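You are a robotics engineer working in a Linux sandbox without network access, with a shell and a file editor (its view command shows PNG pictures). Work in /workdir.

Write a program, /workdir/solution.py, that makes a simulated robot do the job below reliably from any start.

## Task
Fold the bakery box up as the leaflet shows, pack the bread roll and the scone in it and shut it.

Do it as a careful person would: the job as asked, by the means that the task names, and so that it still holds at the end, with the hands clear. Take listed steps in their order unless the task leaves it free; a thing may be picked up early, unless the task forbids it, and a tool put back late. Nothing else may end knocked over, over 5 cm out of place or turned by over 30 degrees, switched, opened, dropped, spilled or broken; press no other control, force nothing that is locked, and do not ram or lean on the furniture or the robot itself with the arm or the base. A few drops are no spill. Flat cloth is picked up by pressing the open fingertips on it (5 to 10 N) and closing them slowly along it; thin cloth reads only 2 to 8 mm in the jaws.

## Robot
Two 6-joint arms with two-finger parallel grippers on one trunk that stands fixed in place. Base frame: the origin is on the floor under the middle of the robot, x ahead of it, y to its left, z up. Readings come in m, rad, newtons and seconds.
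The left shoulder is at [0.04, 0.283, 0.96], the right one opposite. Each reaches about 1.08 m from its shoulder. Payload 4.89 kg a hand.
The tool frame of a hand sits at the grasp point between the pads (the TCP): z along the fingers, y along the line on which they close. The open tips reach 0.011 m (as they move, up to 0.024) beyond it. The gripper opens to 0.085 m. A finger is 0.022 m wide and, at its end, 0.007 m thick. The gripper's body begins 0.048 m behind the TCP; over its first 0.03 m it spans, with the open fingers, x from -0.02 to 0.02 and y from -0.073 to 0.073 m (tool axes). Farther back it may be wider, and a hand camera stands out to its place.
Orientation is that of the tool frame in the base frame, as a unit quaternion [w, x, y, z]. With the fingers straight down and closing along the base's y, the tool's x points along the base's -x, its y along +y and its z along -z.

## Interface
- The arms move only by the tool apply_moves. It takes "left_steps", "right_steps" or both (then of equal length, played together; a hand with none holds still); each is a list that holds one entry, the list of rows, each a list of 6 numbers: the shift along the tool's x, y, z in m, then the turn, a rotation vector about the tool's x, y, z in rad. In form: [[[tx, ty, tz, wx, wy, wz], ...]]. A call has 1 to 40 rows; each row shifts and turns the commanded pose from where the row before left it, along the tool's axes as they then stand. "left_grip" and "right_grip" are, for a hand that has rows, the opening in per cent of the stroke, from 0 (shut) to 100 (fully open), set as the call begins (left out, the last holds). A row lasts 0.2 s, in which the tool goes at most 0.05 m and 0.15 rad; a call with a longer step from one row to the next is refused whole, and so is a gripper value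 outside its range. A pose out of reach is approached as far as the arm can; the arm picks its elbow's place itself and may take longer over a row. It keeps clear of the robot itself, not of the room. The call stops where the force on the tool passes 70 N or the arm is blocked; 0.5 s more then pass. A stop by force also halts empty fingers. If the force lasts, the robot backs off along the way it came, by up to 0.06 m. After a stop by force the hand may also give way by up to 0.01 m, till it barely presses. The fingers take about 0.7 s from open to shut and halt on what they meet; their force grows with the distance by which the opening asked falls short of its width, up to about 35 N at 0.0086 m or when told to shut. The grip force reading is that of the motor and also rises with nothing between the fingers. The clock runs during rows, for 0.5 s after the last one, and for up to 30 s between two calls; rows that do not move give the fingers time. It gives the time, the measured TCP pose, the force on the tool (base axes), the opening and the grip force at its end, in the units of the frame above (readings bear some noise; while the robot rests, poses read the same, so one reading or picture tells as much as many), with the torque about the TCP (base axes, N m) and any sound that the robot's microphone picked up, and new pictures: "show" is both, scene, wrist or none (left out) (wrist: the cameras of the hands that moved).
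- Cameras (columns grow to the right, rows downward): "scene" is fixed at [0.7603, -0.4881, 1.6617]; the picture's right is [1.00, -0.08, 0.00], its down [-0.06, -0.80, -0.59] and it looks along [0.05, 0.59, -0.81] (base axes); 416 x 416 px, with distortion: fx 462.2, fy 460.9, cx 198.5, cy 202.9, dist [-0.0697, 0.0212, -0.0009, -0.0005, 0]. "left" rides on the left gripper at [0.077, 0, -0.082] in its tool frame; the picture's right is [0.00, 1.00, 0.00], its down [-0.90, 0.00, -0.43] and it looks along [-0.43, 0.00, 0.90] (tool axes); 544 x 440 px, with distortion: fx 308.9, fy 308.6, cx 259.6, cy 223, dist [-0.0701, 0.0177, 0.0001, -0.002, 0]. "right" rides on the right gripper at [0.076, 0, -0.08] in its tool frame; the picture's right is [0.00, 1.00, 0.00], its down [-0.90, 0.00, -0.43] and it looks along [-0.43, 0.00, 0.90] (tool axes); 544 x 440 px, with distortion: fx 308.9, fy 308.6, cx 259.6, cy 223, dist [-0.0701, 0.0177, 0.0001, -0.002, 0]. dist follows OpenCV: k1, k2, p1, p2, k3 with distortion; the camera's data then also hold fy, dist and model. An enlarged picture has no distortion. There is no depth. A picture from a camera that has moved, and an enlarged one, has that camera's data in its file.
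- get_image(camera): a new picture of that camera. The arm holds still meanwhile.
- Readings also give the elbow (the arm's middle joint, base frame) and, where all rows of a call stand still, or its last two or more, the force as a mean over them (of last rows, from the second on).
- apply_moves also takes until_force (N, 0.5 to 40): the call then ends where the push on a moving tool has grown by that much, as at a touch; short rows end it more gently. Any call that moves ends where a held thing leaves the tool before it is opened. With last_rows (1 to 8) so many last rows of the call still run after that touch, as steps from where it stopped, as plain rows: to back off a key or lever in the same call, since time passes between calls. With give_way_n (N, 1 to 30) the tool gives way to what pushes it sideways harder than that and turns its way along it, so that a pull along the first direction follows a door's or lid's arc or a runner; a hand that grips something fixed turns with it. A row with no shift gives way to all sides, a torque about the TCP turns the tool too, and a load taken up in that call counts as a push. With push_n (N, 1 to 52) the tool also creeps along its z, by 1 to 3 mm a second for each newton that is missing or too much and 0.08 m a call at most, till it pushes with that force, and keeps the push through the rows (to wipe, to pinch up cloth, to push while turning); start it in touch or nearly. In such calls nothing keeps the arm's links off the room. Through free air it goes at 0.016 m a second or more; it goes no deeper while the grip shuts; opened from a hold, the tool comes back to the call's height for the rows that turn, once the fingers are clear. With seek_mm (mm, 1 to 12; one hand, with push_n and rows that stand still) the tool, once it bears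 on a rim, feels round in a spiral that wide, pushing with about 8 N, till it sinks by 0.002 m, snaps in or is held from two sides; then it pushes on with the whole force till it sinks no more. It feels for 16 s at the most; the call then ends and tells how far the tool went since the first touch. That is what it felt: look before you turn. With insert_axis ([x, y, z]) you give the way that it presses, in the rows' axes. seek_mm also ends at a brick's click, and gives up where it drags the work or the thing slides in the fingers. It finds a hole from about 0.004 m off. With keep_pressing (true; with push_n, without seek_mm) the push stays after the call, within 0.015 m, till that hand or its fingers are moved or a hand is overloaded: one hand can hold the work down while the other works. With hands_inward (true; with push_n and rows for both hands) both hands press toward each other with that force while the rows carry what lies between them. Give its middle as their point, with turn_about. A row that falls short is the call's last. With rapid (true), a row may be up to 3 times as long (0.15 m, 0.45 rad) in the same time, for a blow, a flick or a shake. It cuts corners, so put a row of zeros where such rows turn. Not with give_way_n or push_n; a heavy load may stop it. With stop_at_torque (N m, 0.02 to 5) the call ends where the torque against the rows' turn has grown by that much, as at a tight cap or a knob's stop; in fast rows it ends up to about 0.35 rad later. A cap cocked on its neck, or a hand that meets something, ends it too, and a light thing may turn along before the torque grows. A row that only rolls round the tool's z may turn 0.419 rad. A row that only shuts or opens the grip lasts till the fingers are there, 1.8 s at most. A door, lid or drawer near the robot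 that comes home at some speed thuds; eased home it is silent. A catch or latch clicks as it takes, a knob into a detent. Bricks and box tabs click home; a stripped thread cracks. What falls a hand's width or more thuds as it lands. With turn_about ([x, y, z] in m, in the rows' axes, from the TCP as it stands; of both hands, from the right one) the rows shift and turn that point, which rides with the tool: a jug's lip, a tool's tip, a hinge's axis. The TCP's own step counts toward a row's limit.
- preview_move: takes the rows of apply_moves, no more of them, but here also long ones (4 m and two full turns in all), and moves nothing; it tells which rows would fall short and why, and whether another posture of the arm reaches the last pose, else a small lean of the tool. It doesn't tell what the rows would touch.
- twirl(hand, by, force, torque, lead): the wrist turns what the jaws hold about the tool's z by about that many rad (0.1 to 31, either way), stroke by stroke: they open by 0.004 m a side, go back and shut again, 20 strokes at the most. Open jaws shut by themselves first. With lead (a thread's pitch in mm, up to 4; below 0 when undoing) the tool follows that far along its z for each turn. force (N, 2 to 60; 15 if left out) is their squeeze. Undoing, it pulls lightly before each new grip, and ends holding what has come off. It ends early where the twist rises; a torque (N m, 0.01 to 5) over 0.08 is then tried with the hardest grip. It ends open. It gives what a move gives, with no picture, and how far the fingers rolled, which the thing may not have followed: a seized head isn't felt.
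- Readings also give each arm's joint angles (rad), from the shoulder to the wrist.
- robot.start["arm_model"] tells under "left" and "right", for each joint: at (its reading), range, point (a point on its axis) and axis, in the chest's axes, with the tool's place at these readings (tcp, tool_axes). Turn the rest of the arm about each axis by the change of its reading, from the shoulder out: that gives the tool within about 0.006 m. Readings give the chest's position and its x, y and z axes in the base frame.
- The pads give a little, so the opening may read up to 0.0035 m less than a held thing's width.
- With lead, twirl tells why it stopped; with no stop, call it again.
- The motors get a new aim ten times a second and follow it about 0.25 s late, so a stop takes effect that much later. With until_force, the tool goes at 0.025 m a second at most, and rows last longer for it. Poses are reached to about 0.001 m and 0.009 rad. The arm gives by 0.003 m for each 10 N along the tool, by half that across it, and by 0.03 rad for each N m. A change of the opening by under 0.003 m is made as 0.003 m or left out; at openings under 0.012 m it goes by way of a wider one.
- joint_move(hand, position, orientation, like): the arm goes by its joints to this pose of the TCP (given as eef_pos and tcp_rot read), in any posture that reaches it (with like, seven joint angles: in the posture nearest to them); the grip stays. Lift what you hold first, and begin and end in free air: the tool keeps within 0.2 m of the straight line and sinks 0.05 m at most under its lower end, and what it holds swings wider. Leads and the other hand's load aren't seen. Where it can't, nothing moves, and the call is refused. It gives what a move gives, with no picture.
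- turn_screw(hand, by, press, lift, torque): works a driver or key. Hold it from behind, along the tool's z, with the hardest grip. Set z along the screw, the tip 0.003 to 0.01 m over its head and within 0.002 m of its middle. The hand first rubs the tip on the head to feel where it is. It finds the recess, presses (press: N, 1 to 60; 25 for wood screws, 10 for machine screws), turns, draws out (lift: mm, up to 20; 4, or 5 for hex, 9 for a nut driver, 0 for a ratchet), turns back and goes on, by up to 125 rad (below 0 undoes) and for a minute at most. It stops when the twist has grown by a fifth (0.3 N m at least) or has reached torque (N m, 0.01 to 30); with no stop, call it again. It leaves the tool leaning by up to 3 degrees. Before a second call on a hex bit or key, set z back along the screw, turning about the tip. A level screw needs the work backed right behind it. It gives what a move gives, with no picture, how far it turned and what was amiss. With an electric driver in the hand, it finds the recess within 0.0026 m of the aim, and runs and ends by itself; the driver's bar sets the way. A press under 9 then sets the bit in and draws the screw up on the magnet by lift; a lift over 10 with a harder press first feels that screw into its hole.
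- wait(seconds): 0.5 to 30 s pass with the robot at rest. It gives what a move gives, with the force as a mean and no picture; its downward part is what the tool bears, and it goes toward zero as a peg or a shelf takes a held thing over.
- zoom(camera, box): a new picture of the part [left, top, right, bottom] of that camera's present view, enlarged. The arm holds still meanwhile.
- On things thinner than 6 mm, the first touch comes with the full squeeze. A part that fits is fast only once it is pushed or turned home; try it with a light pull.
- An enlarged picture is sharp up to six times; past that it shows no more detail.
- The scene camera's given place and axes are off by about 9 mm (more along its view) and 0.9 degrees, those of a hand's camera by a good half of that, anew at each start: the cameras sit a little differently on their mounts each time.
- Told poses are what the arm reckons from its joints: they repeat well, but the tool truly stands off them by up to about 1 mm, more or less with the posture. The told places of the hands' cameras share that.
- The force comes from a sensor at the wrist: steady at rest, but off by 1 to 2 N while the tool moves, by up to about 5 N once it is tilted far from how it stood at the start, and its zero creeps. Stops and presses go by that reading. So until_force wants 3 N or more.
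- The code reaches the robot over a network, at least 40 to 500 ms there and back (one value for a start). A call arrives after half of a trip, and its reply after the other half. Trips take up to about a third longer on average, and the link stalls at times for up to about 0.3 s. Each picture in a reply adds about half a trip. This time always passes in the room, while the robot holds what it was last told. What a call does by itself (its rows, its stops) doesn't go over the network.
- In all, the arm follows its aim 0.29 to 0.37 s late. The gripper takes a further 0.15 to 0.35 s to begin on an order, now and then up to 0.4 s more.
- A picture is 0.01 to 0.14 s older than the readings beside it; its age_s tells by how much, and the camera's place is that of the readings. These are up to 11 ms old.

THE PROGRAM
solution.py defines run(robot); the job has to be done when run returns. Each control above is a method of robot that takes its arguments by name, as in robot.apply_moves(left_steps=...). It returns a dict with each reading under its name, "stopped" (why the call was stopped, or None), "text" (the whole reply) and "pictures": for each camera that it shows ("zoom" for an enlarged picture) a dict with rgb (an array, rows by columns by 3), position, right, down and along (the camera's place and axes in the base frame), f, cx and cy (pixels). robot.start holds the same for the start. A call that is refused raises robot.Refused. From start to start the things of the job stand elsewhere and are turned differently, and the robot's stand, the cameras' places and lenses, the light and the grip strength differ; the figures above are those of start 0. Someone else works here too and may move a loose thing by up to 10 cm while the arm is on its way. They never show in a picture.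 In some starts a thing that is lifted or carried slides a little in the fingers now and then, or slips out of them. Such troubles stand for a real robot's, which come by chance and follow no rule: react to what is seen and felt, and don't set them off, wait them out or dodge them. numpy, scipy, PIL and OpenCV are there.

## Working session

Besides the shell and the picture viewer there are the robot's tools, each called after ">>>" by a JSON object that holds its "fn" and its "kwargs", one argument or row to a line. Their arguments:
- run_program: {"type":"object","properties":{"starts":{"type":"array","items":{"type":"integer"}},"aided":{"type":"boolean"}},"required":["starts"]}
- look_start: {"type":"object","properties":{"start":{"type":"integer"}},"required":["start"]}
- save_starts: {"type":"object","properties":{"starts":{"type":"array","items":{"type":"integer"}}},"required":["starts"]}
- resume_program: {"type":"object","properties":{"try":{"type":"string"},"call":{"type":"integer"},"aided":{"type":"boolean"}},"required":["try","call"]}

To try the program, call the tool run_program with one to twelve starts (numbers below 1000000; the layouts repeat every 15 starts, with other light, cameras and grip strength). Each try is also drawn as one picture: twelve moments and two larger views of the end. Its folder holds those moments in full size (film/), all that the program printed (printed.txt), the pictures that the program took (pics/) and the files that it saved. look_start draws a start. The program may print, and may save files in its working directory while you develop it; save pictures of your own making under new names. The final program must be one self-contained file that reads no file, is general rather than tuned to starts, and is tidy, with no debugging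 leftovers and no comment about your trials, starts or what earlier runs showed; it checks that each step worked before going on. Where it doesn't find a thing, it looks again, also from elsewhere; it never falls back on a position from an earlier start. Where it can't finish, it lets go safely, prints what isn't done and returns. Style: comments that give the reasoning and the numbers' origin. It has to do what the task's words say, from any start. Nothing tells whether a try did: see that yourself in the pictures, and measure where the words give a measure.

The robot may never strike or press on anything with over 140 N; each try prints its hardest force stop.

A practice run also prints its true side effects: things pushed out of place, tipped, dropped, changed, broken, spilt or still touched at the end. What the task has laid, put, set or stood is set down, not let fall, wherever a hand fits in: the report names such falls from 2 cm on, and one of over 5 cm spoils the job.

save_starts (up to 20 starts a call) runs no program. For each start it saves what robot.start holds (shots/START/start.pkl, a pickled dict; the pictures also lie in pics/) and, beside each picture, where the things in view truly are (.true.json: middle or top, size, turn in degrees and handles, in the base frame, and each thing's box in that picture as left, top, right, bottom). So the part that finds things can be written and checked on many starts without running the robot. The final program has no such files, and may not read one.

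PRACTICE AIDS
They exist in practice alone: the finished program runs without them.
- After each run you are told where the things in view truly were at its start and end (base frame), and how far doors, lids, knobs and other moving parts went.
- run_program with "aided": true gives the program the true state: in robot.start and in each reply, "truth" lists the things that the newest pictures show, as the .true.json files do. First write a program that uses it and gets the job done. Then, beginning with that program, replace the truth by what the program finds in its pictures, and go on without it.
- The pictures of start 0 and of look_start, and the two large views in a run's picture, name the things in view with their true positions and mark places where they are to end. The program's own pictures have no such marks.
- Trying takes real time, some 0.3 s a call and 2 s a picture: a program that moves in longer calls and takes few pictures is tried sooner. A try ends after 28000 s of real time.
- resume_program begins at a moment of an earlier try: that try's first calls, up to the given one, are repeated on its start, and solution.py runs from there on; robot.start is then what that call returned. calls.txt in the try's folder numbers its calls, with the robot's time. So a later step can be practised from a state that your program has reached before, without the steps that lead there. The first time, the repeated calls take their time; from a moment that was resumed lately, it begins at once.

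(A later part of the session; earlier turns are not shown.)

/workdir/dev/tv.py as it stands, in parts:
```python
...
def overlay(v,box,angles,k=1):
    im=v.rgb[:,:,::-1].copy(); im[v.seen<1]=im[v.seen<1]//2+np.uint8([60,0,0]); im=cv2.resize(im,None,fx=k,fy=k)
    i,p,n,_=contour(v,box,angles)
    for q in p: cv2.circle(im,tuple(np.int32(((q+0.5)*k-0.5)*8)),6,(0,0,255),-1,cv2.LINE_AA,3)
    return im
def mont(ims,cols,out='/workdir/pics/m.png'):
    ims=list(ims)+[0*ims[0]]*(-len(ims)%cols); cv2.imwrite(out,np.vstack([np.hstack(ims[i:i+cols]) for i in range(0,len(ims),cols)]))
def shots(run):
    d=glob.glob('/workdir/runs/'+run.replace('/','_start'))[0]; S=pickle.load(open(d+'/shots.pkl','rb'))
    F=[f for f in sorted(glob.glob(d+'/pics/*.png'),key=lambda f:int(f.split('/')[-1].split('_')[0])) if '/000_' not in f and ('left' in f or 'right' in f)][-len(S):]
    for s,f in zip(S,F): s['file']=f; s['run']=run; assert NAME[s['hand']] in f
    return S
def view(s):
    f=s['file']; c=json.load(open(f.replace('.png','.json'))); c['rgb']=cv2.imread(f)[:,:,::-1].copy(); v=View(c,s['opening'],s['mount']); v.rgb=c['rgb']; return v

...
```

>>> {"fn": "run_program", "kwargs": {
  "starts": [14,0,9,5],
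  "aided": true
}}

```text
start 14: the program ran to its end; ended at 450 s after 193 calls; force stops 1, the hardest at 70 N; side effects: rollbox left dust is still touched; rollbox left side is still touched; rollbox front is still touched; picture: runs/039_start14/film.png
truly, at the start (base frame, m): bakery box middle [0.537, 0.013, 0.741], turned -83.0 degrees; bread roll middle [0.679, -0.282, 0.768], turned -90.0 degrees; bakery box inside top [0.541, 0.014, 0.742], turned -83.0 degrees; scone middle [0.679, -0.378, 0.768], turned -90.0 degrees; bakery box left wall top middle [0.521, 0.149, 0.741], turned to -0.0 degrees (shut 90.0, open 0.0); bakery box left outer wall middle [0.524, 0.12, 0.741], turned to -0.0 degrees (shut 90.0, open 0.0); bakery box left inner wall middle [0.517, 0.178, 0.741], turned to -0.0 degrees (shut 90.0, open 0.0); bakery box left back ear middle [0.601, 0.122, 0.741], turned to 0.0 degrees (shut 90.0, open 0.0); bakery box left front ear middle [0.45, 0.104, 0.741], turned to -0.0 degrees (shut 90.0, open 0.0); bakery box back wall middle [0.615, 0.022, 0.741], turned to -0.0 degrees (shut 90.0, open 0.0); bakery box left lid wing middle [0.681, 0.124, 0.741], turned to 0.0 degrees (shut 90.0, open 0.0); bakery box front wall middle [0.46, 0.004, 0.741], turned to 0.0 degrees (shut 90.0, open 0.0); bakery box lid middle [0.691, 0.032, 0.741], turned to -0.0 degrees (shut 90.0, open 0.0); bakery box right back ear middle [0.625, -0.078, 0.741], turned to 0.0 degrees (shut 90.0, open 0.0); bakery box right outer wall middle [0.55, -0.094, 0.741], turned to -0.0 degrees (shut 90.0, open 0.0); bakery box tuck flap middle [0.764, 0.041, 0.741], turned to -0.0 degrees (shut 90.0, open 0.0)
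truly, at the end (base frame, m): bakery box middle [0.396, -0.048, 0.74], turned -82.0 degrees; bread roll middle [0.679, -0.282, 0.768], turned -90.0 degrees; bakery box inside top [0.399, -0.048, 0.742], turned -82.0 degrees; scone middle [0.679, -0.378, 0.768], turned -90.0 degrees; bakery box front wall middle [0.341, -0.055, 0.752], turned to 92.1 degrees (shut 90.0, open 0.0); bakery box left back ear middle [0.413, 0.036, 0.777], turned to 86.7 degrees (shut 90.0, open 0.0); bakery box left wall top middle [0.377, 0.088, 0.735], turned to 1.4 degrees (shut 90.0, open 0.0); bakery box left outer wall middle [0.381, 0.059, 0.736], turned to -0.0 degrees (shut 90.0, open 0.0); bakery box left inner wall middle [0.373, 0.116, 0.734], turned to -0.0 degrees (shut 90.0, open 0.0); bakery box left front ear middle [0.352, 0.028, 0.753], turned to 83.8 degrees (shut 90.0, open 0.0); bakery box left lid wing middle [0.453, 0.055, 0.852], turned to -23.3 degrees (shut 90.0, open 0.0); bakery box right front ear middle [0.373, -0.131, 0.759], turned to 88.4 degrees (shut 90.0, open 0.0); bakery box back wall middle [0.446, -0.04, 0.78], turned to 71.6 degrees (shut 90.0, open 0.0); bakery box lid middle [0.457, -0.036, 0.856], turned to -9.1 degrees (shut 90.0, open 0.0); bakery box right back ear middle [0.434, -0.122, 0.783], turned to 86.2 degrees (shut 90.0, open 0.0); bakery box right outer wall middle [0.41, -0.155, 0.744], turned to 0.1 degrees (shut 90.0, open 0.0)
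truly, parts that move: bakery box left wall top turns from 90 (shut) to 0 (open) degrees: -0 at the start, -0 to 1.4 on the way, 1.4 at the end; bakery box left outer wall turns from 90 (shut) to 0 (open) degrees: -0 at the start, -0 to -0 on the way, -0 at the end; bakery box left inner wall turns from 90 (shut) to 0 (open) degrees: -0 at the start, -0 to -0 on the way, -0 at the end; bakery box left back ear turns from 90 (shut) to 0 (open) degrees: 0 at the start, -19.6 to 148.1 on the way, 86.7 at the end; bakery box left front ear turns from 90 (shut) to 0 (open) degrees: -0 at the start, -18 to 143.8 on the way, 83.8 at the end; bakery box back wall turns from 90 (shut) to 0 (open) degrees: -0 at the start, -0.7 to 146.1 on the way, 71.6 at the end; bakery box left lid wing turns from 90 (shut) to 0 (open) degrees: 0 at the start, -23.7 to 1.5 on the way, -23.3 at the end; bakery box front wall turns from 90 (shut) to 0 (open) degrees: 0 at the start, -0.1 to 145.6 on the way, 92.1 at the end
TROUBLE in step 6 set the walls square : stopped in row 2 (right hand): the force on the tool passed its limit at 70 N (the readings are from after the stop); the commanded pose is now the measured one t=450 call 193 B72 F92 lbe87 lfe84 lid-9 lw-24 rbe86

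start 0: the program ran to its end; ended at 609 s after 268 calls; force stops 0; side effects: rollbox on the floor; picture: runs/039_start0/film.png
truly, at the start (base frame, m): bakery box middle [0.77, 0.078, 0.741], turned -53.0 degrees; bread roll middle [1.024, -0.138, 0.768], turned 108.0 degrees; bakery box inside top [0.773, 0.08, 0.742], turned -53.0 degrees; scone middle [0.994, -0.047, 0.768], turned 108.0 degrees; bakery box left inner wall middle [0.67, 0.21, 0.741], turned to -0.0 degrees (shut 90.0, open 0.0); bakery box left wall top middle [0.687, 0.187, 0.741], turned to -0.0 degrees (shut 90.0, open 0.0); bakery box left front ear middle [0.648, 0.112, 0.741], turned to -0.0 degrees (shut 90.0, open 0.0); bakery box left outer wall middle [0.705, 0.164, 0.741], turned to -0.0 degrees (shut 90.0, open 0.0); bakery box left back ear middle [0.77, 0.204, 0.741], turned to 0.0 degrees (shut 90.0, open 0.0); bakery box front wall middle [0.708, 0.031, 0.741], turned to 0.0 degrees (shut 90.0, open 0.0); bakery box right front ear middle [0.77, -0.048, 0.741], turned to -0.0 degrees (shut 90.0, open 0.0); bakery box left lid wing middle [0.839, 0.246, 0.741], turned to 0.0 degrees (shut 90.0, open 0.0); bakery box back wall middle [0.832, 0.125, 0.741], turned to -0.0 degrees (shut 90.0, open 0.0); bakery box right outer wall middle [0.835, -0.008, 0.741], turned to -0.0 degrees (shut 90.0, open 0.0); bakery box right wall top middle [0.853, -0.032, 0.741], turned to -0.0 degrees (shut 90.0, open 0.0); bakery box lid middle [0.893, 0.171, 0.741], turned to -0.0 degrees (shut 90.0, open 0.0)
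truly, at the end (base frame, m): bakery box middle [0.59, -0.007, 0.03], turned -54.0 degrees; bread roll middle [1.024, -0.138, 0.768], turned 108.0 degrees; bakery box inside top [0.593, -0.005, 0.028], turned -54.0 degrees; scone middle [0.994, -0.047, 0.768], turned 108.0 degrees
truly, parts that move: bakery box left inner wall turns from 90 (shut) to 0 (open) degrees: -0 at the start, -0 to -0 on the way, 0 at the end; bakery box left wall top turns from 90 (shut) to 0 (open) degrees: -0 at the start, -0 to 0.1 on the way, 0.1 at the end; bakery box left front ear turns from 90 (shut) to 0 (open) degrees: -0 at the start, -18 to 149.6 on the way, 87.4 at the end; bakery box left outer wall turns from 90 (shut) to 0 (open) degrees: -0 at the start, -0 to 1.1 on the way, 0 at the end; bakery box left back ear turns from 90 (shut) to 0 (open) degrees: 0 at the start, -16.7 to 146 on the way, 84.5 at the end; bakery box front wall turns from 90 (shut) to 0 (open) degrees: 0 at the start, -0.4 to 145.6 on the way, 78.1 at the end; bakery box right front ear turns from 90 (shut) to 0 (open) degrees: -0 at the start, -18 to 94.2 on the way, 54.4 at the end; bakery box left lid wing turns from 90 (shut) to 0 (open) degrees: 0 at the start, -1.4 to 1.4 on the way, -0.7 at the end
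retry 6 B71 F79 lbe85 lid-17 | true B70 F78 lbe85 lfe88 lid-16 rbe87 rfe54
TROUBLE in step 6 set the walls square : the box is not to be made out t=608 call 268 B64 F78 lbe84 lfe87 lid-16 rbe87 rfe54

start 9: the program ran to its end; ended at 754 s after 358 calls; force stops 0; side effects: rollbox is still touched; rollbox right inner is still touched; rollbox left side is still touched; picture: runs/039_start9/film.png
truly, at the start (base frame, m): bakery box middle [0.795, -0.09, 0.741], turned -74.0 degrees; bread roll middle [0.902, -0.337, 0.768], turned -68.0 degrees; bakery box inside top [0.799, -0.089, 0.742], turned -74.0 degrees; scone middle [0.937, -0.426, 0.768], turned -68.0 degrees; bakery box left front ear middle [0.694, -0.015, 0.741], turned to -0.0 degrees (shut 90.0, open 0.0); bakery box left inner wall middle [0.749, 0.069, 0.741], turned to -0.0 degrees (shut 90.0, open 0.0); bakery box left wall top middle [0.757, 0.042, 0.741], turned to -0.0 degrees (shut 90.0, open 0.0); bakery box left outer wall middle [0.765, 0.014, 0.741], turned to -0.0 degrees (shut 90.0, open 0.0); bakery box front wall middle [0.721, -0.112, 0.741], turned to 0.0 degrees (shut 90.0, open 0.0); bakery box left back ear middle [0.84, 0.028, 0.741], turned to 0.0 degrees (shut 90.0, open 0.0); bakery box back wall middle [0.87, -0.068, 0.741], turned to -0.0 degrees (shut 90.0, open 0.0); bakery box right front ear middle [0.75, -0.208, 0.741], turned to -0.0 degrees (shut 90.0, open 0.0); bakery box left lid wing middle [0.919, 0.043, 0.741], turned to 0.0 degrees (shut 90.0, open 0.0); bakery box right outer wall middle [0.826, -0.194, 0.741], turned to -0.0 degrees (shut 90.0, open 0.0); bakery box right wall top middle [0.834, -0.222, 0.741], turned to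 -0.0 degrees (shut 90.0, open 0.0); bakery box lid middle [0.944, -0.046, 0.741], turned to -0.0 degrees (shut 90.0, open 0.0)
truly, at the end (base frame, m): bakery box middle [0.676, -0.023, 0.741], turned -89.0 degrees; bread roll middle [0.902, -0.337, 0.768], turned -68.0 degrees; bakery box inside top [0.68, -0.023, 0.742], turned -89.0 degrees; scone middle [0.937, -0.426, 0.768], turned -68.0 degrees; bakery box right inner wall middle [0.676, -0.091, 0.794], turned to 98.9 degrees (shut 90.0, open 0.0); bakery box left back ear middle [0.703, 0.057, 0.766], turned to 86.9 degrees (shut 90.0, open 0.0); bakery box right wall top middle [0.677, -0.117, 0.796], turned to 15.2 degrees (shut 90.0, open 0.0); bakery box left front ear middle [0.644, 0.056, 0.767], turned to 88.5 degrees (shut 90.0, open 0.0); bakery box left outer wall middle [0.674, 0.085, 0.741], turned to -0.0 degrees (shut 90.0, open 0.0); bakery box right outer wall middle [0.677, -0.11, 0.767], turned to 75.7 degrees (shut 90.0, open 0.0); bakery box right front ear middle [0.646, -0.1, 0.767], turned to 93.2 degrees (shut 90.0, open 0.0); bakery box right back ear middle [0.713, -0.083, 0.766], turned to 143.7 degrees (shut 90.0, open 0.0); bakery box left wall top middle [0.674, 0.114, 0.741], turned to 0.3 degrees (shut 90.0, open 0.0); bakery box right lid wing middle [0.738, -0.115, 0.845], turned to 0.0 degrees (shut 90.0, open 0.0); bakery box back wall middle [0.726, -0.022, 0.768], turned to 92.1 degrees (shut 90.0, open 0.0); bakery box left inner wall middle [0.674, 0.143, 0.741], turned to -0.0 degrees (shut 90.0, open 0.0)
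truly, parts that move: bakery box left front ear turns from 90 (shut) to 0 (open) degrees: -0 at the start, -17.7 to 152 on the way, 88.5 at the end; bakery box left inner wall turns from 90 (shut) to 0 (open) degrees: -0 at the start, -0 to 0.1 on the way, -0 at the end; bakery box left wall top turns from 90 (shut) to 0 (open) degrees: -0 at the start, -0.1 to 0.3 on the way, 0.3 at the end; bakery box left outer wall turns from 90 (shut) to 0 (open) degrees: -0 at the start, -0 to 10.7 on the way, -0 at the end; bakery box front wall turns from 90 (shut) to 0 (open) degrees: 0 at the start, -0.2 to 145.5 on the way, 87.1 at the end; bakery box left back ear turns from 90 (shut) to 0 (open) degrees: 0 at the start, -14.2 to 148.3 on the way, 86.9 at the end; bakery box back wall turns from 90 (shut) to 0 (open) degrees: -0 at the start, -0.5 to 144.8 on the way, 92.1 at the end; bakery box right front ear turns from 90 (shut) to 0 (open) degrees: -0 at the start, -17.7 to 158.6 on the way, 93.2 at the end
retry 6 B78 F88 lid-17 rbe85 rfe93 | true B77 F87 lbe88 lid-16 rbe84 rfe93
retry 7 B87 F86 lbe85 lid-16 rbe85 rfe95 ri34 ro44 rt76 | true B77 F86 lbe87 lid-16 rbe85 ri72 ro51 rt30
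retry 7 B84 F87 lbe86 lid-17 rbe86 ri34 ro32 rt78 | true B82 F87 lbe87 lid-16 rbe85 ri74 ro43 rt25
TROUBLE in step 7 lock one side wall : the right hand falls 21 mm short of a pose t=754 call 358 B92 F87 lbe87 lid-16 rbe144 rfe93 ri99 ro76 rt15

start 5: the program ran to its end; ended at 566 s after 265 calls; force stops 1, the hardest at 70 N; side effects: rollbox left back ear is still touched; picture: runs/039_start5/film.png
truly, at the start (base frame, m): bakery box middle [0.674, -0.026, 0.741], turned -5.0 degrees; bread roll middle [0.802, -0.372, 0.768], turned 139.0 degrees; bakery box inside top [0.674, -0.022, 0.742], turned -5.0 degrees; scone middle [0.73, -0.309, 0.768], turned 139.0 degrees; bakery box left lid wing middle [0.596, 0.138, 0.741], turned to 0.0 degrees (shut 90.0, open 0.0); bakery box lid middle [0.687, 0.129, 0.741], turned to -0.0 degrees (shut 90.0, open 0.0); bakery box left back ear middle [0.581, 0.059, 0.741], turned to 0.0 degrees (shut 90.0, open 0.0); bakery box tuck flap middle [0.694, 0.202, 0.741], turned to -0.0 degrees (shut 90.0, open 0.0); bakery box back wall middle [0.681, 0.052, 0.741], turned to -0.0 degrees (shut 90.0, open 0.0); bakery box right lid wing middle [0.78, 0.122, 0.741], turned to 0.0 degrees (shut 90.0, open 0.0); bakery box left outer wall middle [0.566, -0.016, 0.741], turned to -0.0 degrees (shut 90.0, open 0.0); bakery box left wall top middle [0.537, -0.014, 0.741], turned to -0.0 degrees (shut 90.0, open 0.0); bakery box right back ear middle [0.781, 0.042, 0.741], turned to 0.0 degrees (shut 90.0, open 0.0); bakery box left inner wall middle [0.509, -0.011, 0.741], turned to -0.0 degrees (shut 90.0, open 0.0); bakery box right outer wall middle [0.782, -0.035, 0.741], turned to -0.0 degrees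 (shut 90.0, open 0.0); bakery box left front ear middle [0.567, -0.093, 0.741], turned to -0.0 degrees (shut 90.0, open 0.0)
truly, at the end (base frame, m): bakery box middle [0.51, -0.014, 0.741], turned -88.0 degrees; bread roll middle [0.802, -0.372, 0.768], turned 139.0 degrees; bakery box inside top [0.514, -0.014, 0.742], turned -88.0 degrees; scone middle [0.73, -0.309, 0.768], turned 139.0 degrees; bakery box front wall middle [0.458, -0.016, 0.768], turned to 87.1 degrees (shut 90.0, open 0.0); bakery box left outer wall middle [0.506, 0.094, 0.741], turned to 0.0 degrees (shut 90.0, open 0.0); bakery box left wall top middle [0.505, 0.123, 0.741], turned to 0.0 degrees (shut 90.0, open 0.0); bakery box left back ear middle [0.537, 0.062, 0.766], turned to 98.6 degrees (shut 90.0, open 0.0); bakery box left inner wall middle [0.504, 0.152, 0.741], turned to -0.0 degrees (shut 90.0, open 0.0); bakery box left front ear middle [0.477, 0.064, 0.767], turned to 87.9 degrees (shut 90.0, open 0.0); bakery box left lid wing middle [0.573, 0.081, 0.844], turned to -1.3 degrees (shut 90.0, open 0.0); bakery box right front ear middle [0.483, -0.093, 0.767], turned to 89.8 degrees (shut 90.0, open 0.0); bakery box back wall middle [0.561, -0.012, 0.768], turned to 89.8 degrees (shut 90.0, open 0.0); bakery box right back ear middle [0.542, -0.093, 0.766], turned to 85.5 degrees (shut 90.0, open 0.0); bakery box right outer wall middle [0.514, -0.122, 0.741], turned to 0.0 degrees (shut 90.0, open 0.0); bakery box lid middle [0.575, -0.012, 0.843], turned to -15.9 degrees (shut 90.0, open 0.0)
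truly, parts that move: bakery box left lid wing turns from 90 (shut) to 0 (open) degrees: 0 at the start, -3.8 to 1.4 on the way, -1.3 at the end; bakery box lid turns from 90 (shut) to 0 (open) degrees: -0 at the start, -31.1 to 0.8 on the way, -15.9 at the end; bakery box left back ear turns from 90 (shut) to 0 (open) degrees: 0 at the start, -11.5 to 149.6 on the way, 98.6 at the end; bakery box tuck flap turns from 90 (shut) to 0 (open) degrees: -0 at the start, -0 to -0 on the way, 0 at the end; bakery box back wall turns from 90 (shut) to 0 (open) degrees: -0 at the start, -0.5 to 143.4 on the way, 89.8 at the end; bakery box right lid wing turns from 90 (shut) to 0 (open) degrees: 0 at the start, 0 to 0.1 on the way, 0 at the end; bakery box left outer wall turns from 90 (shut) to 0 (open) degrees: -0 at the start, -0 to 0.3 on the way, 0 at the end; bakery box left wall top turns from 90 (shut) to 0 (open) degrees: -0 at the start, -0 to -0 on the way, 0 at the end
TROUBLE in step 6 set the walls square : stopped in row 4 (left hand): the force on the tool passed its limit at 70 N (the readings are from after the stop); the commanded pose is now the measured one t=566 call 265 B90 F87 lbe99 lid-16 rbe86
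```

```bash
cd /workdir; python3 tools/tr.py 039/14 60 200 | cut -c1-190
```

```text
  # locate True q1.00 err (-0.4 0.0 0.4 y-0.3)
===== 2 fold the back wall up
63  back_wall:293>press:284 R[10 -10 93] w62.4/0.0 |  (0.4 -0.0 y0.3)   
64  back_wall:293>press:284 R[10 -11 25] |     
65  back_wall:293>press:285 R[10 -10 5] F-2,1,6 w72.7/1.2 |     
66  fold_back:387>back_wall:294 L[-124 132 116] F0,-2,0 w0.0/18.1 R[11 -10 5] F1,-2,10 w64.0/5.2 |     
67  fold_back:387>back_wall:295 R[10 -20 16] F0,-13,14 |  (0.5 -8.0 y0.3)t43   
68  fold_back:387>back_wall:296 L[-45 71 69] F0,-2,0 | B2    
69  fold_back:387>back_wall:298 L[-45 77 37] R[9 -9 5] F2,-3,16 | B71 (0.4 -0.0 y0.3)   
70  back_wall:302>swing:278 L[-45 68 42] | B83    
71 wait fold_back:387>back_wall:303 |     
72  back_wall:304>swing:278 L[-45 84 28] | B57    
73  fold_back:387>back_wall:305 L[-45 98 11] F0,-2,0 | B43    
74  fold_back:387>back_wall:306 R[9 -10 35] w61.2/0.0 | B42    STOP let go
75  fold_back:387>back_wall:306 |     
76  back_wall:307>press:284 R[-0 5 30] w67.9/0.1 |  (0.4 -1.0 y1.3)   
77  back_wall:307>press:285 R[-1 5 9] F1,1,20 w70.1/4.2 |     
78  back_wall:308>swing:278 L[-45 62 43] | B88    
79  back_wall:308>swing:278 L[-45 20 29] F0,8,5 | B145 lbe-15 lid-33 rbe-15    
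80 wait fold_back:387>back_wall:309 | B146 lbe-20 lid-34 rbe-20 (0.4 -2.0 y1.3)   
81  back_wall:310>swing:278 L[-45 69 40] F0,-2,0 | B83 lbe-8 lid-16 rbe-8    
82  fold_back:387>back_wall:312 L[-145 79 81] F0,-2,0 |     
83  fold_back:387>back_wall:313 R[1 5 24] w64.8/0.1 |     STOP let go
84  fold_back:387>back_wall:313 R[0 5 24] w67.9/0.0 |     
  # locate True q0.88 err (-0.4 0.9 0.4 y-0.4)
===== 3 fold the front wall up
91  bring_to:254>drag:215 R[0 -8 131] w55.9/0.0 |  (0.4 -0.9 y0.4)   
92  bring_to:254>drag:215 R[-0 -8 92] |     
93  bring_to:254>drag:219 R[-0 -9 8] |     
94  bring_to:254>drag:220 R[-1 -8 1] F2,-3,14 w57.6/3.5 |     
95  bring_to:254>drag:221 R[-46 -10 1] F0,-1,2 w55.6/0.7 | B78 (-36.6 -0.5 y-1.6)   STOP let go
96  bring_to:254>drag:221 L[-340 15 239] R[-2 -12 1] F-6,0,13 w57.6/4.1 | B77 (-2.6 -0.9 y-0.6)   
97  bring_to:254>drag:223 R[0 -8 14] w55.2/0.1 |  (-1.9 3.6 y0.4)   STOP let go
98  bring_to:254>drag:223 |     
  # locate True q0.89 err (-0.6 0.1 0.4 y-0.2)
103  fold_front:393>front_wall:319 R[100 -122 98] w0.0/19.3 |  (0.6 -0.1 y0.2)   
104  front_wall:320>press:284 L[-42 20 89] w50.4/0.0 |     
105  front_wall:320>press:284 L[-42 21 24] |     
106  front_wall:320>press:285 L[-42 21 3] F-1,-4,20 |     
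107  fold_front:393>front_wall:321 R[40 -96 -40] F-1,-4,1 |     
108  fold_front:393>front_wall:322 R[40 -91 -13] F0,-2,-1 | F27    
109  front_wall:323>swing:278 R[48 -20 29] F-2,-6,5 | F145 lfe-15 rfe-15    
110 wait fold_front:393>front_wall:324 | F146 lfe-18 rfe-18 (0.6 0.9 y0.2)   
111  front_wall:325>swing:278 R[43 -78 35] | F87 lfe-7 rfe-7    
112  fold_front:393>front_wall:327 R[123 -92 115] |     
115  look_at_box:41>look:34 L[-42 21 80] w49.2/0.0 |     STOP let go
  # locate True q0.90 err (0.1 -0.2 0.4 y0.2)
===== 4 fold one side's ears in
120  hold_side:330>press:284 L[-78 6 87] w30.4/0.1 |  (-0.1 0.2 y-0.2)   
121  hold_side:330>press:284 L[-78 6 23] |     
122  hold_side:330>press:285 L[-78 7 1] F0,0,18 |     
123  fold_ears:404>ear:338 R[142 89 101] w0.0/19.3 |     
124  fold_ears:404>ear:338 R[142 90 14] |     
125  fold_ears:404>ear:339 R[112 70 14] | B80 rbe6    
126  ear:340>swing:278 R[57 30 19] | B76 rbe147    
127 wait fold_ears:404>ear:341 | B75    
128  ear:342>swing:278 R[103 29 20] | B74 rbe86    
129  fold_ears:404>ear:344 R[143 16 75] F-2,0,0 |     
130  fold_ears:404>ear:338 R[143 16 101] |     
131  fold_ears:404>ear:338 R[138 -84 98] |     
132  fold_ears:404>ear:338 R[137 -84 16] |     
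133  fold_ears:404>ear:339 R[108 -64 15] | rfe.    
134  ear:340>swing:278 R[58 -26 16] | F82 rfe151 (-0.1 0.2 y0.8)   
135 wait fold_ears:404>ear:341 |     
136  ear:342>swing:278 R[102 -30 17] | F81 rfe.    
137  fold_ears:404>ear:344 R[125 -49 80] |     
138  fold_ears:405 L[-79 6 79] w28.8/0.0 |     STOP let go
139  fold_ears:405 L[-79 5 86] R[124 -47 80] |     
  # locate True q0.88 err (-0.7 0.3 0.4 y-0.6)
===== 5 fold the other side's ears in
146  hold_side:330>press:284 R[78 6 87] w30.0/0.0 |  (0.7 -0.3 y0.6)   
147  hold_side:330>press:284 R[78 7 23] |     
148  hold_side:330>press:285 R[78 6 2] F3,-4,22 |     
149  fold_ears:404>ear:338 L[-142 90 101] w0.0/19.6 |     
150  fold_ears:404>ear:338 L[-142 90 13] |     
151  fold_ears:404>ear:339 L[-112 70 13] | B79 lbe6    
152  ear:340>swing:278 L[-57 31 21] | B74 lbe148    
153 wait fold_ears:404>ear:341 |     
154  ear:342>swing:278 L[-103 31 21] | B72 lbe87    
155  fold_ears:404>ear:344 L[-143 19 77] |     
156  fold_ears:404>ear:338 L[-143 19 101] |     
157  fold_ears:404>ear:338 L[-138 -84 98] |     
158  fold_ears:404>ear:338 L[-138 -85 30] |     
159  fold_ears:404>ear:339 L[-108 -65 30] | F85 lfe.    
160  ear:340>swing:278 L[-59 -27 35] | F78 lfe144    
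161 wait fold_ears:404>ear:341 |     
162  ear:342>swing:278 L[-103 -32 34] | F77 lfe84    
163  fold_ears:404>ear:344 L[-125 -49 98] |  (-0.3 -0.3 y0.6)   
164  fold_ears:405 R[79 6 79] w24.8/0.1 |     STOP let go
165  fold_ears:405 L[-125 -49 83] R[78 6 86] w30.4/0.1 |     
  # locate True q0.91 err (0.3 0.6 0.4 y-0.6)
===== 6 set the walls square
172  press:283>park:49 L[-340 12 238] |  (-0.3 -0.6 y0.6)   
173  hold_side:330>press:284 R[78 5 87] w30.0/0.1 |     
174  hold_side:330>press:284 R[78 6 23] |     
175  hold_side:330>press:285 R[78 6 2] F2,-4,20 w31.6/3.2 |     
176  square_walls:413>straighten:352 L[-155 94 108] F-1,-2,1 w0.0/19.2 |     
177  square_walls:413>straighten:352 L[-155 94 57] F0,-2,1 |     
178  square_walls:413>straighten:353 L[-45 84 28] |     
179  straighten:354>swing:278 L[-46 59 44] F-1,2,0 | B92 (-0.3 -1.6 y1.6)   
180 wait square_walls:413>straighten:355 |     
181  straighten:356>swing:278 L[-45 84 28] F0,-2,0 | B84    
182  square_walls:413>straighten:358 L[-155 94 58] |     
183  square_walls:414>leave_side:333 R[78 6 80] w30.0/0.1 |     STOP let go
184  square_walls:414>leave_side:333 R[78 6 86] |     
185  square_walls:414>leave_side:334 R[168 5 86] |     
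186  hold_side:330>press:284 L[-155 94 98] |     
187  hold_side:330>press:284 L[-79 6 87] w30.0/0.0 |  (67.5 -35.1 y7.6)   
188  hold_side:330>press:284 L[-78 6 23] |     
189  hold_side:330>press:285 L[-76 6 1] F2,-2,18 w31.9/3.6 |     
190  square_walls:413>straighten:352 R[168 5 96] |     
191  square_walls:413>straighten:352 R[61 -114 101] w0.0/19.1 | B82    
192  square_walls:413>straighten:352 R[61 -114 78] |     
193  square_walls:413>straighten:353 L[-73 6 7] F-1,-3,6 R[44 -89 37] F2,-4,5 | B72 F92 lid-9 lw-24 (65.5 -34.1 y7.6)t16   STOP stopped in row 2 (right hand): the force on the tool passed it
```

```bash
cd /workdir; python3 tools/tr.py 039/9 120 290 | cut -c1-170 | grep -v "hold_side\|ear:3[23][0-9] [LR]\[[^]]*\] |  *$"
```

```text
120  bring_to:254>drag:215 R[0 -8 92] |     
121  bring_to:254>drag:219 R[0 -7 7] |     
122  bring_to:254>drag:220 R[0 -7 2] F0,-3,11 |     
123  bring_to:254>drag:221 | B76 F86 lid-15 (-1.0 2.8 y-1.1)   
124  bring_to:254>drag:223 R[1 -7 16] |  (-0.4 3.8 y1.4)   
  # locate True q0.90 err (-1.6 -0.5 0.3 y-0.6)
129  press:283>park:49 R[339 -141 239] |  (1.6 0.6 y0.6)   
133  fold_ears:404>ear:338 R[143 89 101] w0.0/32.4 |     
135  fold_ears:404>ear:339 R[113 69 15] | B79 rbe8    
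136  ear:340>swing:278 R[57 30 20] | B75 rbe148    
137 wait fold_ears:404>ear:341 | B73 rbe146    
138  ear:342>swing:278 R[103 30 20] | rbe85    
139  fold_ears:404>ear:344 R[144 17 77] |     
143  fold_ears:404>ear:339 R[108 -64 16] | rfe-3    
144  ear:340>swing:278 L[-78 7 3] F-2,-2,21 R[59 -26 18] | F78 rfe159 (0.6 3.6 y1.6)   
145 wait fold_ears:404>ear:341 | rfe158    
146  ear:342>swing:278 R[102 -30 17] | rfe93    
147  fold_ears:404>ear:344 R[125 -48 81] |     
148  fold_ears:405 L[-78 5 86] |     
  # locate True q0.90 err (-0.7 -0.8 0.3 y0.1)
===== 5 fold the other side's ears in
155  bring_to:254>drag:215 R[1 -8 130] w56.4/0.1 |  (0.7 0.8 y-0.1)   
156  bring_to:254>drag:215 R[1 -8 91] |     
157  bring_to:254>drag:219 R[1 -8 7] |     
158  bring_to:254>drag:220 R[0 -8 1] F1,-4,12 |     
159  bring_to:254>drag:221 R[-1 -14 1] F-4,-1,11 | B72 lid-16 (-1.4 -2.2 y-1.1)   
160  bring_to:254>drag:223 R[0 -8 15] |  (-2.4 3.8 y1.4)   STOP let go
161  bring_to:254>drag:223 L[-342 -136 238] |     
  # locate True q0.91 err (-0.8 -0.4 0.3 y-0.7)
169  fold_ears:404>ear:338 L[-143 90 101] w0.0/34.8 |     
171  fold_ears:404>ear:339 L[-112 70 13] | B77 lbe7    
172  ear:340>swing:278 L[-57 33 21] | B72 lbe148    
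173 wait fold_ears:404>ear:341 |     
174  ear:342>swing:278 L[-103 32 21] | B71 lbe87    
175  fold_ears:404>ear:344 L[-143 19 77] |     
179  fold_ears:404>ear:339 L[-108 -65 13] | lfe.    
180  ear:340>swing:278 L[-59 -28 20] | F81 lfe152    
181 wait fold_ears:404>ear:341 |     
182  ear:342>swing:278 L[-102 -32 19] | F79 lfe.    
183  fold_ears:404>ear:344 L[-125 -49 83] |     
184  fold_ears:405 R[78 5 73] |     STOP let go
185  fold_ears:405 L[-125 -51 84] R[79 6 86] |     
  # locate True q0.92 err (-0.7 -0.7 0.3 y-0.8)
===== 6 set the walls square
192  press:283>park:49 L[-341 -136 238] |  (0.7 0.7 y0.8)   
196  square_walls:413>straighten:352 L[-155 94 108] w0.0/32.0 |     
197  square_walls:413>straighten:352 L[-155 95 56] |     
198  square_walls:413>straighten:353 L[-45 85 26] |     
199  straighten:354>swing:278 L[-46 58 44] F-1,3,0 | B92 (0.7 -1.3 y1.8)   
200 wait square_walls:413>straighten:355 |     
201  straighten:356>swing:278 L[-45 85 26] | B83    
202  square_walls:413>straighten:358 L[-155 95 57] |     
203  square_walls:414>leave_side:333 R[78 6 86] |     
204  square_walls:414>leave_side:334 R[168 5 87] |     
209  square_walls:413>straighten:352 R[168 5 97] | B81 lbe94    
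210  square_walls:413>straighten:352 R[62 -114 100] w0.0/34.3 |     
211  square_walls:413>straighten:352 R[62 -115 79] |     
212  square_walls:413>straighten:353 R[42 -84 28] F1,-3,1 | B76 F92 lbe95 (52.6 -26.5 y5.8)   
213  straighten:354>swing:278 L[-77 9 3] F2,4,18 R[47 -59 43] F2,-6,0 | B77 lbe111 lo10 (55.8 4.5 y17.8)t11   
214 wait square_walls:413>straighten:355 | lo11    
215  straighten:356>swing:278 R[42 -84 28] | F87 lbe. lo. rbe84 (56.8 4.5 y17.8)   
216  square_walls:413>straighten:358 R[62 -114 77] |     
217  square_walls:414>leave_side:333 L[-79 6 86] | lbe88 (55.7 1.5 y17.8)   
218  square_walls:414>leave_side:334 L[-169 5 87] |     
  # locate True q0.93 err (-2.3 -0.1 0.3 y-0.8)
  # NOT DONE B78 F88 lid-17 rbe85 rfe93
225  press:283>park:49 L[-366 -32 238] |  (2.3 0.1 y0.8)   
229  square_walls:413>straighten:352 L[-155 92 107] w0.0/34.4 |     
230  square_walls:413>straighten:352 L[-155 92 59] |  (1.4 0.4 y0.8)   
231  square_walls:413>straighten:353 L[-45 82 29] |     
232  straighten:354>swing:278 L[-46 58 43] F-2,5,0 | B92 (1.7 -1.8 y1.8)   
233 wait square_walls:413>straighten:355 |     
234  straighten:356>swing:278 L[-45 82 29] | B83    
235  square_walls:413>straighten:358 L[-155 92 60] |     
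236  square_walls:414>leave_side:333 R[77 6 87] |     
237  square_walls:414>leave_side:334 R[168 6 86] |     
  # locate True q0.93 err (-1.5 0.3 0.3 y-0.5)
===== 7 lock one side wall
244  drag:214>park:49 L[-366 -22 238] |  (1.5 -0.3 y0.5)   
245  bring_to:254>drag:215 R[-0 -8 130] w56.4/0.0 |     
246  bring_to:254>drag:215 R[-0 -9 92] |     
247  bring_to:254>drag:219 R[-1 -8 8] |     
248  bring_to:254>drag:220 R[-1 -8 1] F0,-4,13 |     
249  bring_to:254>drag:221 R[-55 7 1] F-5,1,12 | B75 lid-15 (-44.6 16.2 y-12.5)   
250  bring_to:254>drag:223 R[-1 -9 16] |  (5.6 2.9 y6.4)   STOP let go
251  bring_to:254>drag:223 L[-288 -137 239] |     
  # locate True q0.92 err (-0.6 -0.3 0.3 y0.1)
256  bring_to:254>drag:215 R[-0 -9 131] w56.4/0.1 |  (0.6 0.3 y-0.1)   
257  bring_to:254>drag:215 R[-0 -8 91] |     
258  bring_to:254>drag:219 R[-0 -8 8] |     
259  bring_to:254>drag:220 R[-0 -8 1] F1,-4,13 |     
260  bring_to:254>drag:221 R[-8 -9 1] F-4,0,12 | B73 F86 lid-16 (-7.1 3.1 y-4.1)   
261  bring_to:254>drag:223 R[0 -8 15] |  (-1.4 4.8 y2.4)   STOP let go
262  bring_to:254>drag:223 |     
  # locate True q0.93 err (-1.0 -1.0 0.3 y-0.2)
267  bring_to:254>drag:215 R[0 -8 130] w56.4/0.0 |  (1.0 1.0 y0.2)   
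268  bring_to:254>drag:215 R[0 -8 91] |     
269  bring_to:254>drag:219 R[0 -8 7] |     
270  bring_to:254>drag:220 R[-0 -8 1] F1,-4,12 |     
271  bring_to:254>drag:221 R[-1 -11 1] F-5,0,12 |  (-1.0 1.0 y-0.8)   
272  bring_to:254>drag:223 R[-1 -8 16] |  (-1.4 3.8 y1.4)   STOP let go
273  bring_to:254>drag:223 |     
  # locate True q0.94 err (-1.0 -0.5 0.3 y-0.5)
278  press:283>park:49 R[339 -141 239] |  (1.0 0.5 y0.5)   
282  fold_side:421>side_wall:365 R[215 -44 90] F-2,-1,2 w0.0/33.9 |     
283  fold_side:421>side_wall:365 R[216 -45 -33] |     
284  fold_side:421>side_wall:366 R[186 -45 -33] |     
285  fold_side:421>side_wall:368 R[152 -0 53] | ri7 ro39 rt8    
286  fold_side:421>side_wall:369 R[163 -1 42] w47.6/0.1 | ri6 ro45 rt7    
287  fold_side:421>side_wall:373 R[64 -1 26] F-1,0,2 | rbe95 ri72 ro. rt49    
288  fold_side:421>side_wall:376 R[65 -1 21] F-1,0,2 w38.0/0.7 | rbe. ri87 rt48    
289  fold_side:421>side_wall:376 R[68 -0 19] F1,0,2 w30.8/2.1 | ri103 rt41    
290  fold_side:421>side_wall:376 R[70 -1 18] F1,0,4 w25.6/5.9 | B74 rfe. ri112 rt39    
```

```bash
cd /workdir; sed -n 157,160p runs/039_start14/calls.txt | cut -c1-300; python3 tools/tr.py 039/5 14 90 | cut -c1-150 | grep -v "drag:21[59]\|back_wall"; python3 tools/tr.py 039/0 14 270 | cut -c1-150 | grep  "#\|===\|rfe\|(.*y.*)" | grep -v "swing\|wait\|press" | head -70
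```

```text
157 370.4 s apply_moves
158 372.8 s apply_moves
159 374.4 s apply_moves
160 380.2 s apply_moves
  # survey box err (0.7 1.2 -0.5 y-0.5) edge err -2.1 z-0.5 y-0.44
  # pastries [[ 801. -373.  769.]
===== 1 draw the blank to the table's edge
18  feel_table:237>feel_down:229 R[-0 10 26] |     
19  feel_table:237>feel_down:231 R[0 10 3] |     STOP touch
20  feel_table:237>feel_down:233 |     
22  bring_to:254>drag:220 R[0 10 1] F-2,-1,12 w78.4/5.1 |     
23  bring_to:254>drag:221 R[-119 84 2] F0,1,2 w75.6/0.5 |  (-95.0 60.1 y-15.5)   STOP let go
24  bring_to:254>drag:221 R[-110 43 1] F1,5,11 w78.4/5.7 |  (-109.3 20.5 y-58.5)   
25  bring_to:254>drag:221 |     
26  bring_to:254>drag:223 R[0 10 14] w75.9/0.0 |  (22.0 8.9 y26.4)   STOP let go
27  bring_to:254>drag:223 L[-289 -21 238] |     
  # locate True q0.68 err (1.9 -3.0 0.5 y-0.7)
36  bring_to:254>drag:220 R[0 10 1] F0,-4,12 w78.0/5.9 |     
37  bring_to:254>drag:221 R[-23 15 2] F-2,0,2 w76.3/0.5 |  (-23.5 11.0 y-12.3)   STOP let go
38  bring_to:254>drag:221 L[-367 78 239] R[-22 14 1] F-3,1,10 w78.4/4.7 |     
39  bring_to:254>drag:223 R[0 9 15] F-2,0,-1 w75.9/0.0 |  (-1.0 6.7 y13.4)   STOP let go
40  bring_to:254>drag:223 L[-340 -82 239] |     
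  # locate True q0.74 err (2.4 -1.2 0.5 y-0.4)
48  bring_to:254>drag:220 R[-0 10 1] F0,-3,12 w78.0/4.4 |     
49  bring_to:254>drag:221 R[-30 15 1] F0,-1,2 w76.3/0.6 |  (-26.5 3.5 y-3.6)   STOP let go
50  bring_to:254>drag:221 L[-352 -9 239] R[-3 5 1] F-4,0,11 w78.4/4.5 |  (-6.9 -5.0 y-5.6)   
51  bring_to:254>drag:223 R[-0 10 14] w75.9/0.1 |  (-2.9 -1.3 y7.4)   STOP let go
52  bring_to:254>drag:223 L[-340 -82 239] |     
  # locate True q0.66 err (2.8 -2.8 0.5 y-0.6)
57  look_at_box:39>park:49 R[328 -119 238] |  (-2.8 2.7 y0.6)   
  # locate True q0.66 err (2.8 -0.7 0.5 y-0.7)
  # calibrate box err (0.3 0.6 0.5 y-0.5) edge err 2.1 z0.5 y-0.37
  # mounts [(array([-2.2, -1.1, -4.4]), array([0.08, 0.28, 0.04])), (array([ 2.9, -0.9,  6.1]), array([-0.24, -0.34, -0.24]))]
80  bring_to:254>drag:220 R[-0 10 1] F0,-4,12 w78.4/5.0 |     
81  bring_to:254>drag:221 R[-2 -20 1] F-3,0,9 |  (-4.3 -27.3 y-4.5)   
82  bring_to:254>drag:223 R[-1 10 15] w75.9/0.1 |  (-2.7 1.9 y2.4)   STOP let go
83  bring_to:254>drag:223 L[-339 -55 239] |     
  # locate True q1.00 err (0.2 0.5 0.5 y-0.5)
  # survey box err (-0.2 6.6 -21.2 y-0.7) edge err -3.1 z-21.2 y-0.14
  # pastries [[1045. -129.  749.]
  # PASTRIES WRONG
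===== 1 draw the blank to the table's edge
23  bring_to:254>drag:219 L[-1 10 7] |  (0.3 -6.6 y0.7)   
25  bring_to:254>drag:221 L[-55 -48 2] F1,0,2 |  (-42.3 -59.7 y-0.3)   STOP let go
26  bring_to:254>drag:221 L[-53 -90 1] F-5,0,14 w78.8/7.1 R[135 -391 218] |  (-42.7 -99.1 y3.7)   
27  bring_to:254>drag:223 L[-0 9 15] w76.4/0.1 |  (9.4 -0.3 y-3.9)   STOP let go
  # locate True q0.68 err (-5.1 6.5 0.1 y-0.5)
33  look_at_box:41>look:34 L[18 79 291] |  (5.1 -6.4 y0.5)   
  # locate True q0.47 err (4.0 -1.4 0.1 y-0.5)
  # calibrate box err (-1.3 0.3 0.1 y-0.6) edge err -6.6 z0.1 y-0.13
  # mounts [(array([-3.9, -2.9, -6.6]), array([ 0.25, -0.2 , -0.11])), (array([ 2.1, -1. , -8.9]), array([-0.02,  0.07, -0.17]))]
52  bring_to:254>drag:215 R[0 9 136] w76.0/0.1 |  (1.3 -0.3 y0.6)   
56  bring_to:254>drag:221 R[-8 -29 2] F-5,-1,12 |  (-8.6 -36.6 y2.6)   
57  bring_to:254>drag:223 R[0 10 15] w76.4/0.0 |  (-2.6 2.3 y-1.9)   STOP let go
  # locate True q0.85 err (0.1 -0.6 0.1 y-0.5)
63  bring_to:254>drag:215 R[-0 9 136] w76.4/0.0 |  (-0.1 0.6 y0.5)   
67  bring_to:254>drag:221 R[0 9 2] F-5,-1,12 |  (-1.5 2.0 y1.5)   
68  bring_to:254>drag:223 R[-0 9 15] w76.4/0.0 |  (-3.3 3.0 y-0.9)   STOP let go
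  # locate True q0.87 err (-0.0 -0.2 0.1 y0.1)
74  bring_to:254>drag:215 R[1 9 136] w76.4/0.1 |  (0.0 0.2 y-0.1)   
77  bring_to:254>drag:220 R[1 10 2] F-1,-5,14 w78.1/5.7 |  (0.7 0.9 y-0.1)   
78  bring_to:254>drag:221 R[2 9 2] F-2,3,12 |  (0.8 -0.5 y-0.1)   
79  bring_to:254>drag:223 R[0 10 15] w76.4/0.1 |  (-1.9 1.6 y-0.9)   STOP let go
  # locate True q0.87 err (-0.1 -1.1 0.1 y0.4)
===== 2 fold the back wall up
89  fold_back:387>back_wall:295 R[9 -18 15] F0,-13,11 |  (0.2 -7.4 y0.6)t44   
91  fold_back:387>back_wall:298 L[-45 76 37] R[9 -9 6] F-1,-2,16 | B70 (0.1 1.0 y0.6)t1   
96  fold_back:387>back_wall:306 R[9 -11 36] F-2,-1,-2 w62.3/0.1 | B42 (0.1 -0.4 y0.6)   STOP let go
  # locate True q0.76 err (0.1 -0.4 0.1 y-0.1)
===== 3 fold the front wall up
113  fold_front:393>front_wall:319 R[100 -122 98] F-1,-2,0 w0.0/28.6 |  (-0.1 0.4 y0.1)   
117  fold_front:393>front_wall:321 R[40 -96 -40] F0,-5,1 |  (0.6 1.1 y0.1)   
125  look_at_box:41>look:34 L[-42 20 81] |  (0.6 1.1 y1.1)   STOP let go
  # locate True q0.88 err (-0.3 0.7 0.1 y-0.5)
===== 4 fold one side's ears in
130  drag:214>park:49 L[-304 180 239] |  (0.3 -0.7 y0.5)   
135  bring_to:254>drag:221 R[-0 -10 2] F-5,-2,13 | B77 F86 lid-15 (-1.8 0.1 y-1.5)   
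136  bring_to:254>drag:223 R[-0 -8 15] w56.4/0.1 |  (-4.0 2.9 y0.1)   STOP let go
  # locate True q0.81 err (0.0 -0.8 0.1 y-0.1)
146  fold_ears:404>ear:338 R[141 89 101] F-1,-2,-2 w0.0/28.1 |  (0.7 0.1 y0.1)   
156  fold_ears:404>ear:339 R[107 -64 16] F-1,-3,-1 | rfe.    
161  fold_ears:405 L[-79 5 72] |  (-16.3 1.5 y0.1)   STOP let go
  # locate True q0.83 err (-0.2 -0.0 0.1 y-0.5)
===== 5 fold the other side's ears in
  # locate True q0.89 err (-0.9 0.6 0.1 y-0.5) rfe92/54
===== 6 set the walls square
215  square_walls:413>straighten:353 R[41 -83 30] F0,-3,1 | B70 F83 lid-16 (83.2 -32.4 y10.5)t10   
219  square_walls:413>straighten:358 R[62 -113 80] F-1,-3,0 | F78 (85.5 -44.4 y12.5)   
  # locate True q0.88 err (-1.6 1.2 0.1 y-0.6) rfe92/54
  # NOT DONE B71 F79 lbe85 lid-17
232  square_walls:413>straighten:352 L[-155 95 107] F-1,-2,0 w0.0/24.4 |  (1.0 -0.4 y0.6)t5   
239  square_walls:414>leave_side:333 R[78 6 72] | B83 (1.0 -0.4 y0.6)   STOP let go
247  square_walls:413>straighten:352 R[62 -114 100] F-1,-2,0 w0.0/27.3 | B61 (16.8 -4.3 y-2.4)t33   
248  square_walls:413>straighten:352 R[62 -113 79] F-1,-2,0 | B62 (16.8 -4.3 y-2.4)t32   
249  square_walls:413>straighten:353 R[41 -84 28] F-1,-3,0 |  (16.8 -4.3 y-2.4)t31   
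254  square_walls:414>leave_side:333 L[-79 6 87] |  (-68.6 -9.4 y-20.4)t36  !!thud, thud 
255  square_walls:414>leave_side:334 L[-169 6 87] |  (-68.6 -9.4 y-20.4)t35   
  # locate False q0.07 err (61.0 32.8 0.1 y20.4) F87/78 B87/64 rfe92/54
  # locate False q0.05 err (61.0 32.8 0.1 y20.4) F87/78 B87/64 rfe92/54
  # locate False q0.04 err (61.0 32.8 0.1 y20.4) F87/78 B87/64 rfe92/54
```

```bash
cd /workdir; python3 tools/tr.py 039/9 286 302 | cut -c1-170; cat > /tmp/t7.py <<'E'
exec(open('/workdir/dev/tv.py').read())
ims=[]
for a in sys.argv[1:]:
    run,n=a.split(':'); s=min(shots(run),key=lambda s:abs(s['n']-int(n))); v=view(s); T=s['true_box']; ims.append(overlay(v,T,s['true_angles'])); print(run,s['n'])
mont(ims,min(3,len(ims)))
E
python3 /tmp/t7.py 039/9:277 039/9:305 039/9:330
```

```text
286  fold_side:421>side_wall:369 R[163 -1 42] w47.6/0.1 | ri6 ro45 rt7    
287  fold_side:421>side_wall:373 R[64 -1 26] F-1,0,2 | rbe95 ri72 ro. rt49    
288  fold_side:421>side_wall:376 R[65 -1 21] F-1,0,2 w38.0/0.7 | rbe. ri87 rt48    
289  fold_side:421>side_wall:376 R[68 -0 19] F1,0,2 w30.8/2.1 | ri103 rt41    
290  fold_side:421>side_wall:376 R[70 -1 18] F1,0,4 w25.6/5.9 | B74 rfe. ri112 rt39    
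291  fold_side:421>side_wall:376 R[73 -1 17] F0,-1,5 w19.6/6.4 | ri116 rt44    
292  fold_side:421>side_wall:376 R[76 -1 15] F0,-1,4 w14.8/8.0 | B75 ri120 rt47    STOP let go
293  fold_side:421>side_wall:376 L[-78 6 3] F-2,-4,22 | ri119 rt48    
294  fold_side:421>side_wall:376 R[79 -0 15] F1,-3,2 w8.0/10.6 | B76 ri124 rt53    
295  fold_side:421>side_wall:377 R[80 -0 14] F2,-2,2 w6.4/15.6 | rt55    
296  fold_side:421>side_wall:379 R[79 0 15] F-2,0,2 w30.0/1.1 | B77 ri112 rt48    
297  fold_side:421>side_wall:381 R[79 -0 81] | rbe85 ri72 ro51 rt28 (1.0 1.5 y0.5)   
298  side_wall:382>press:284 R[78 -0 76] w0.0/36.6 |     
299  side_wall:382>press:285 R[77 1 58] F-2,-3,16 | rbe87 ri84 ro52 rt31    
300  fold_side:421>side_wall:383 R[78 -0 80] | rbe85 ri72 ro51 rt30    
301  fold_side:422 L[-77 6 85] |  (1.0 0.5 y0.5)   
039/9 277
039/9 307
039/9 317
```

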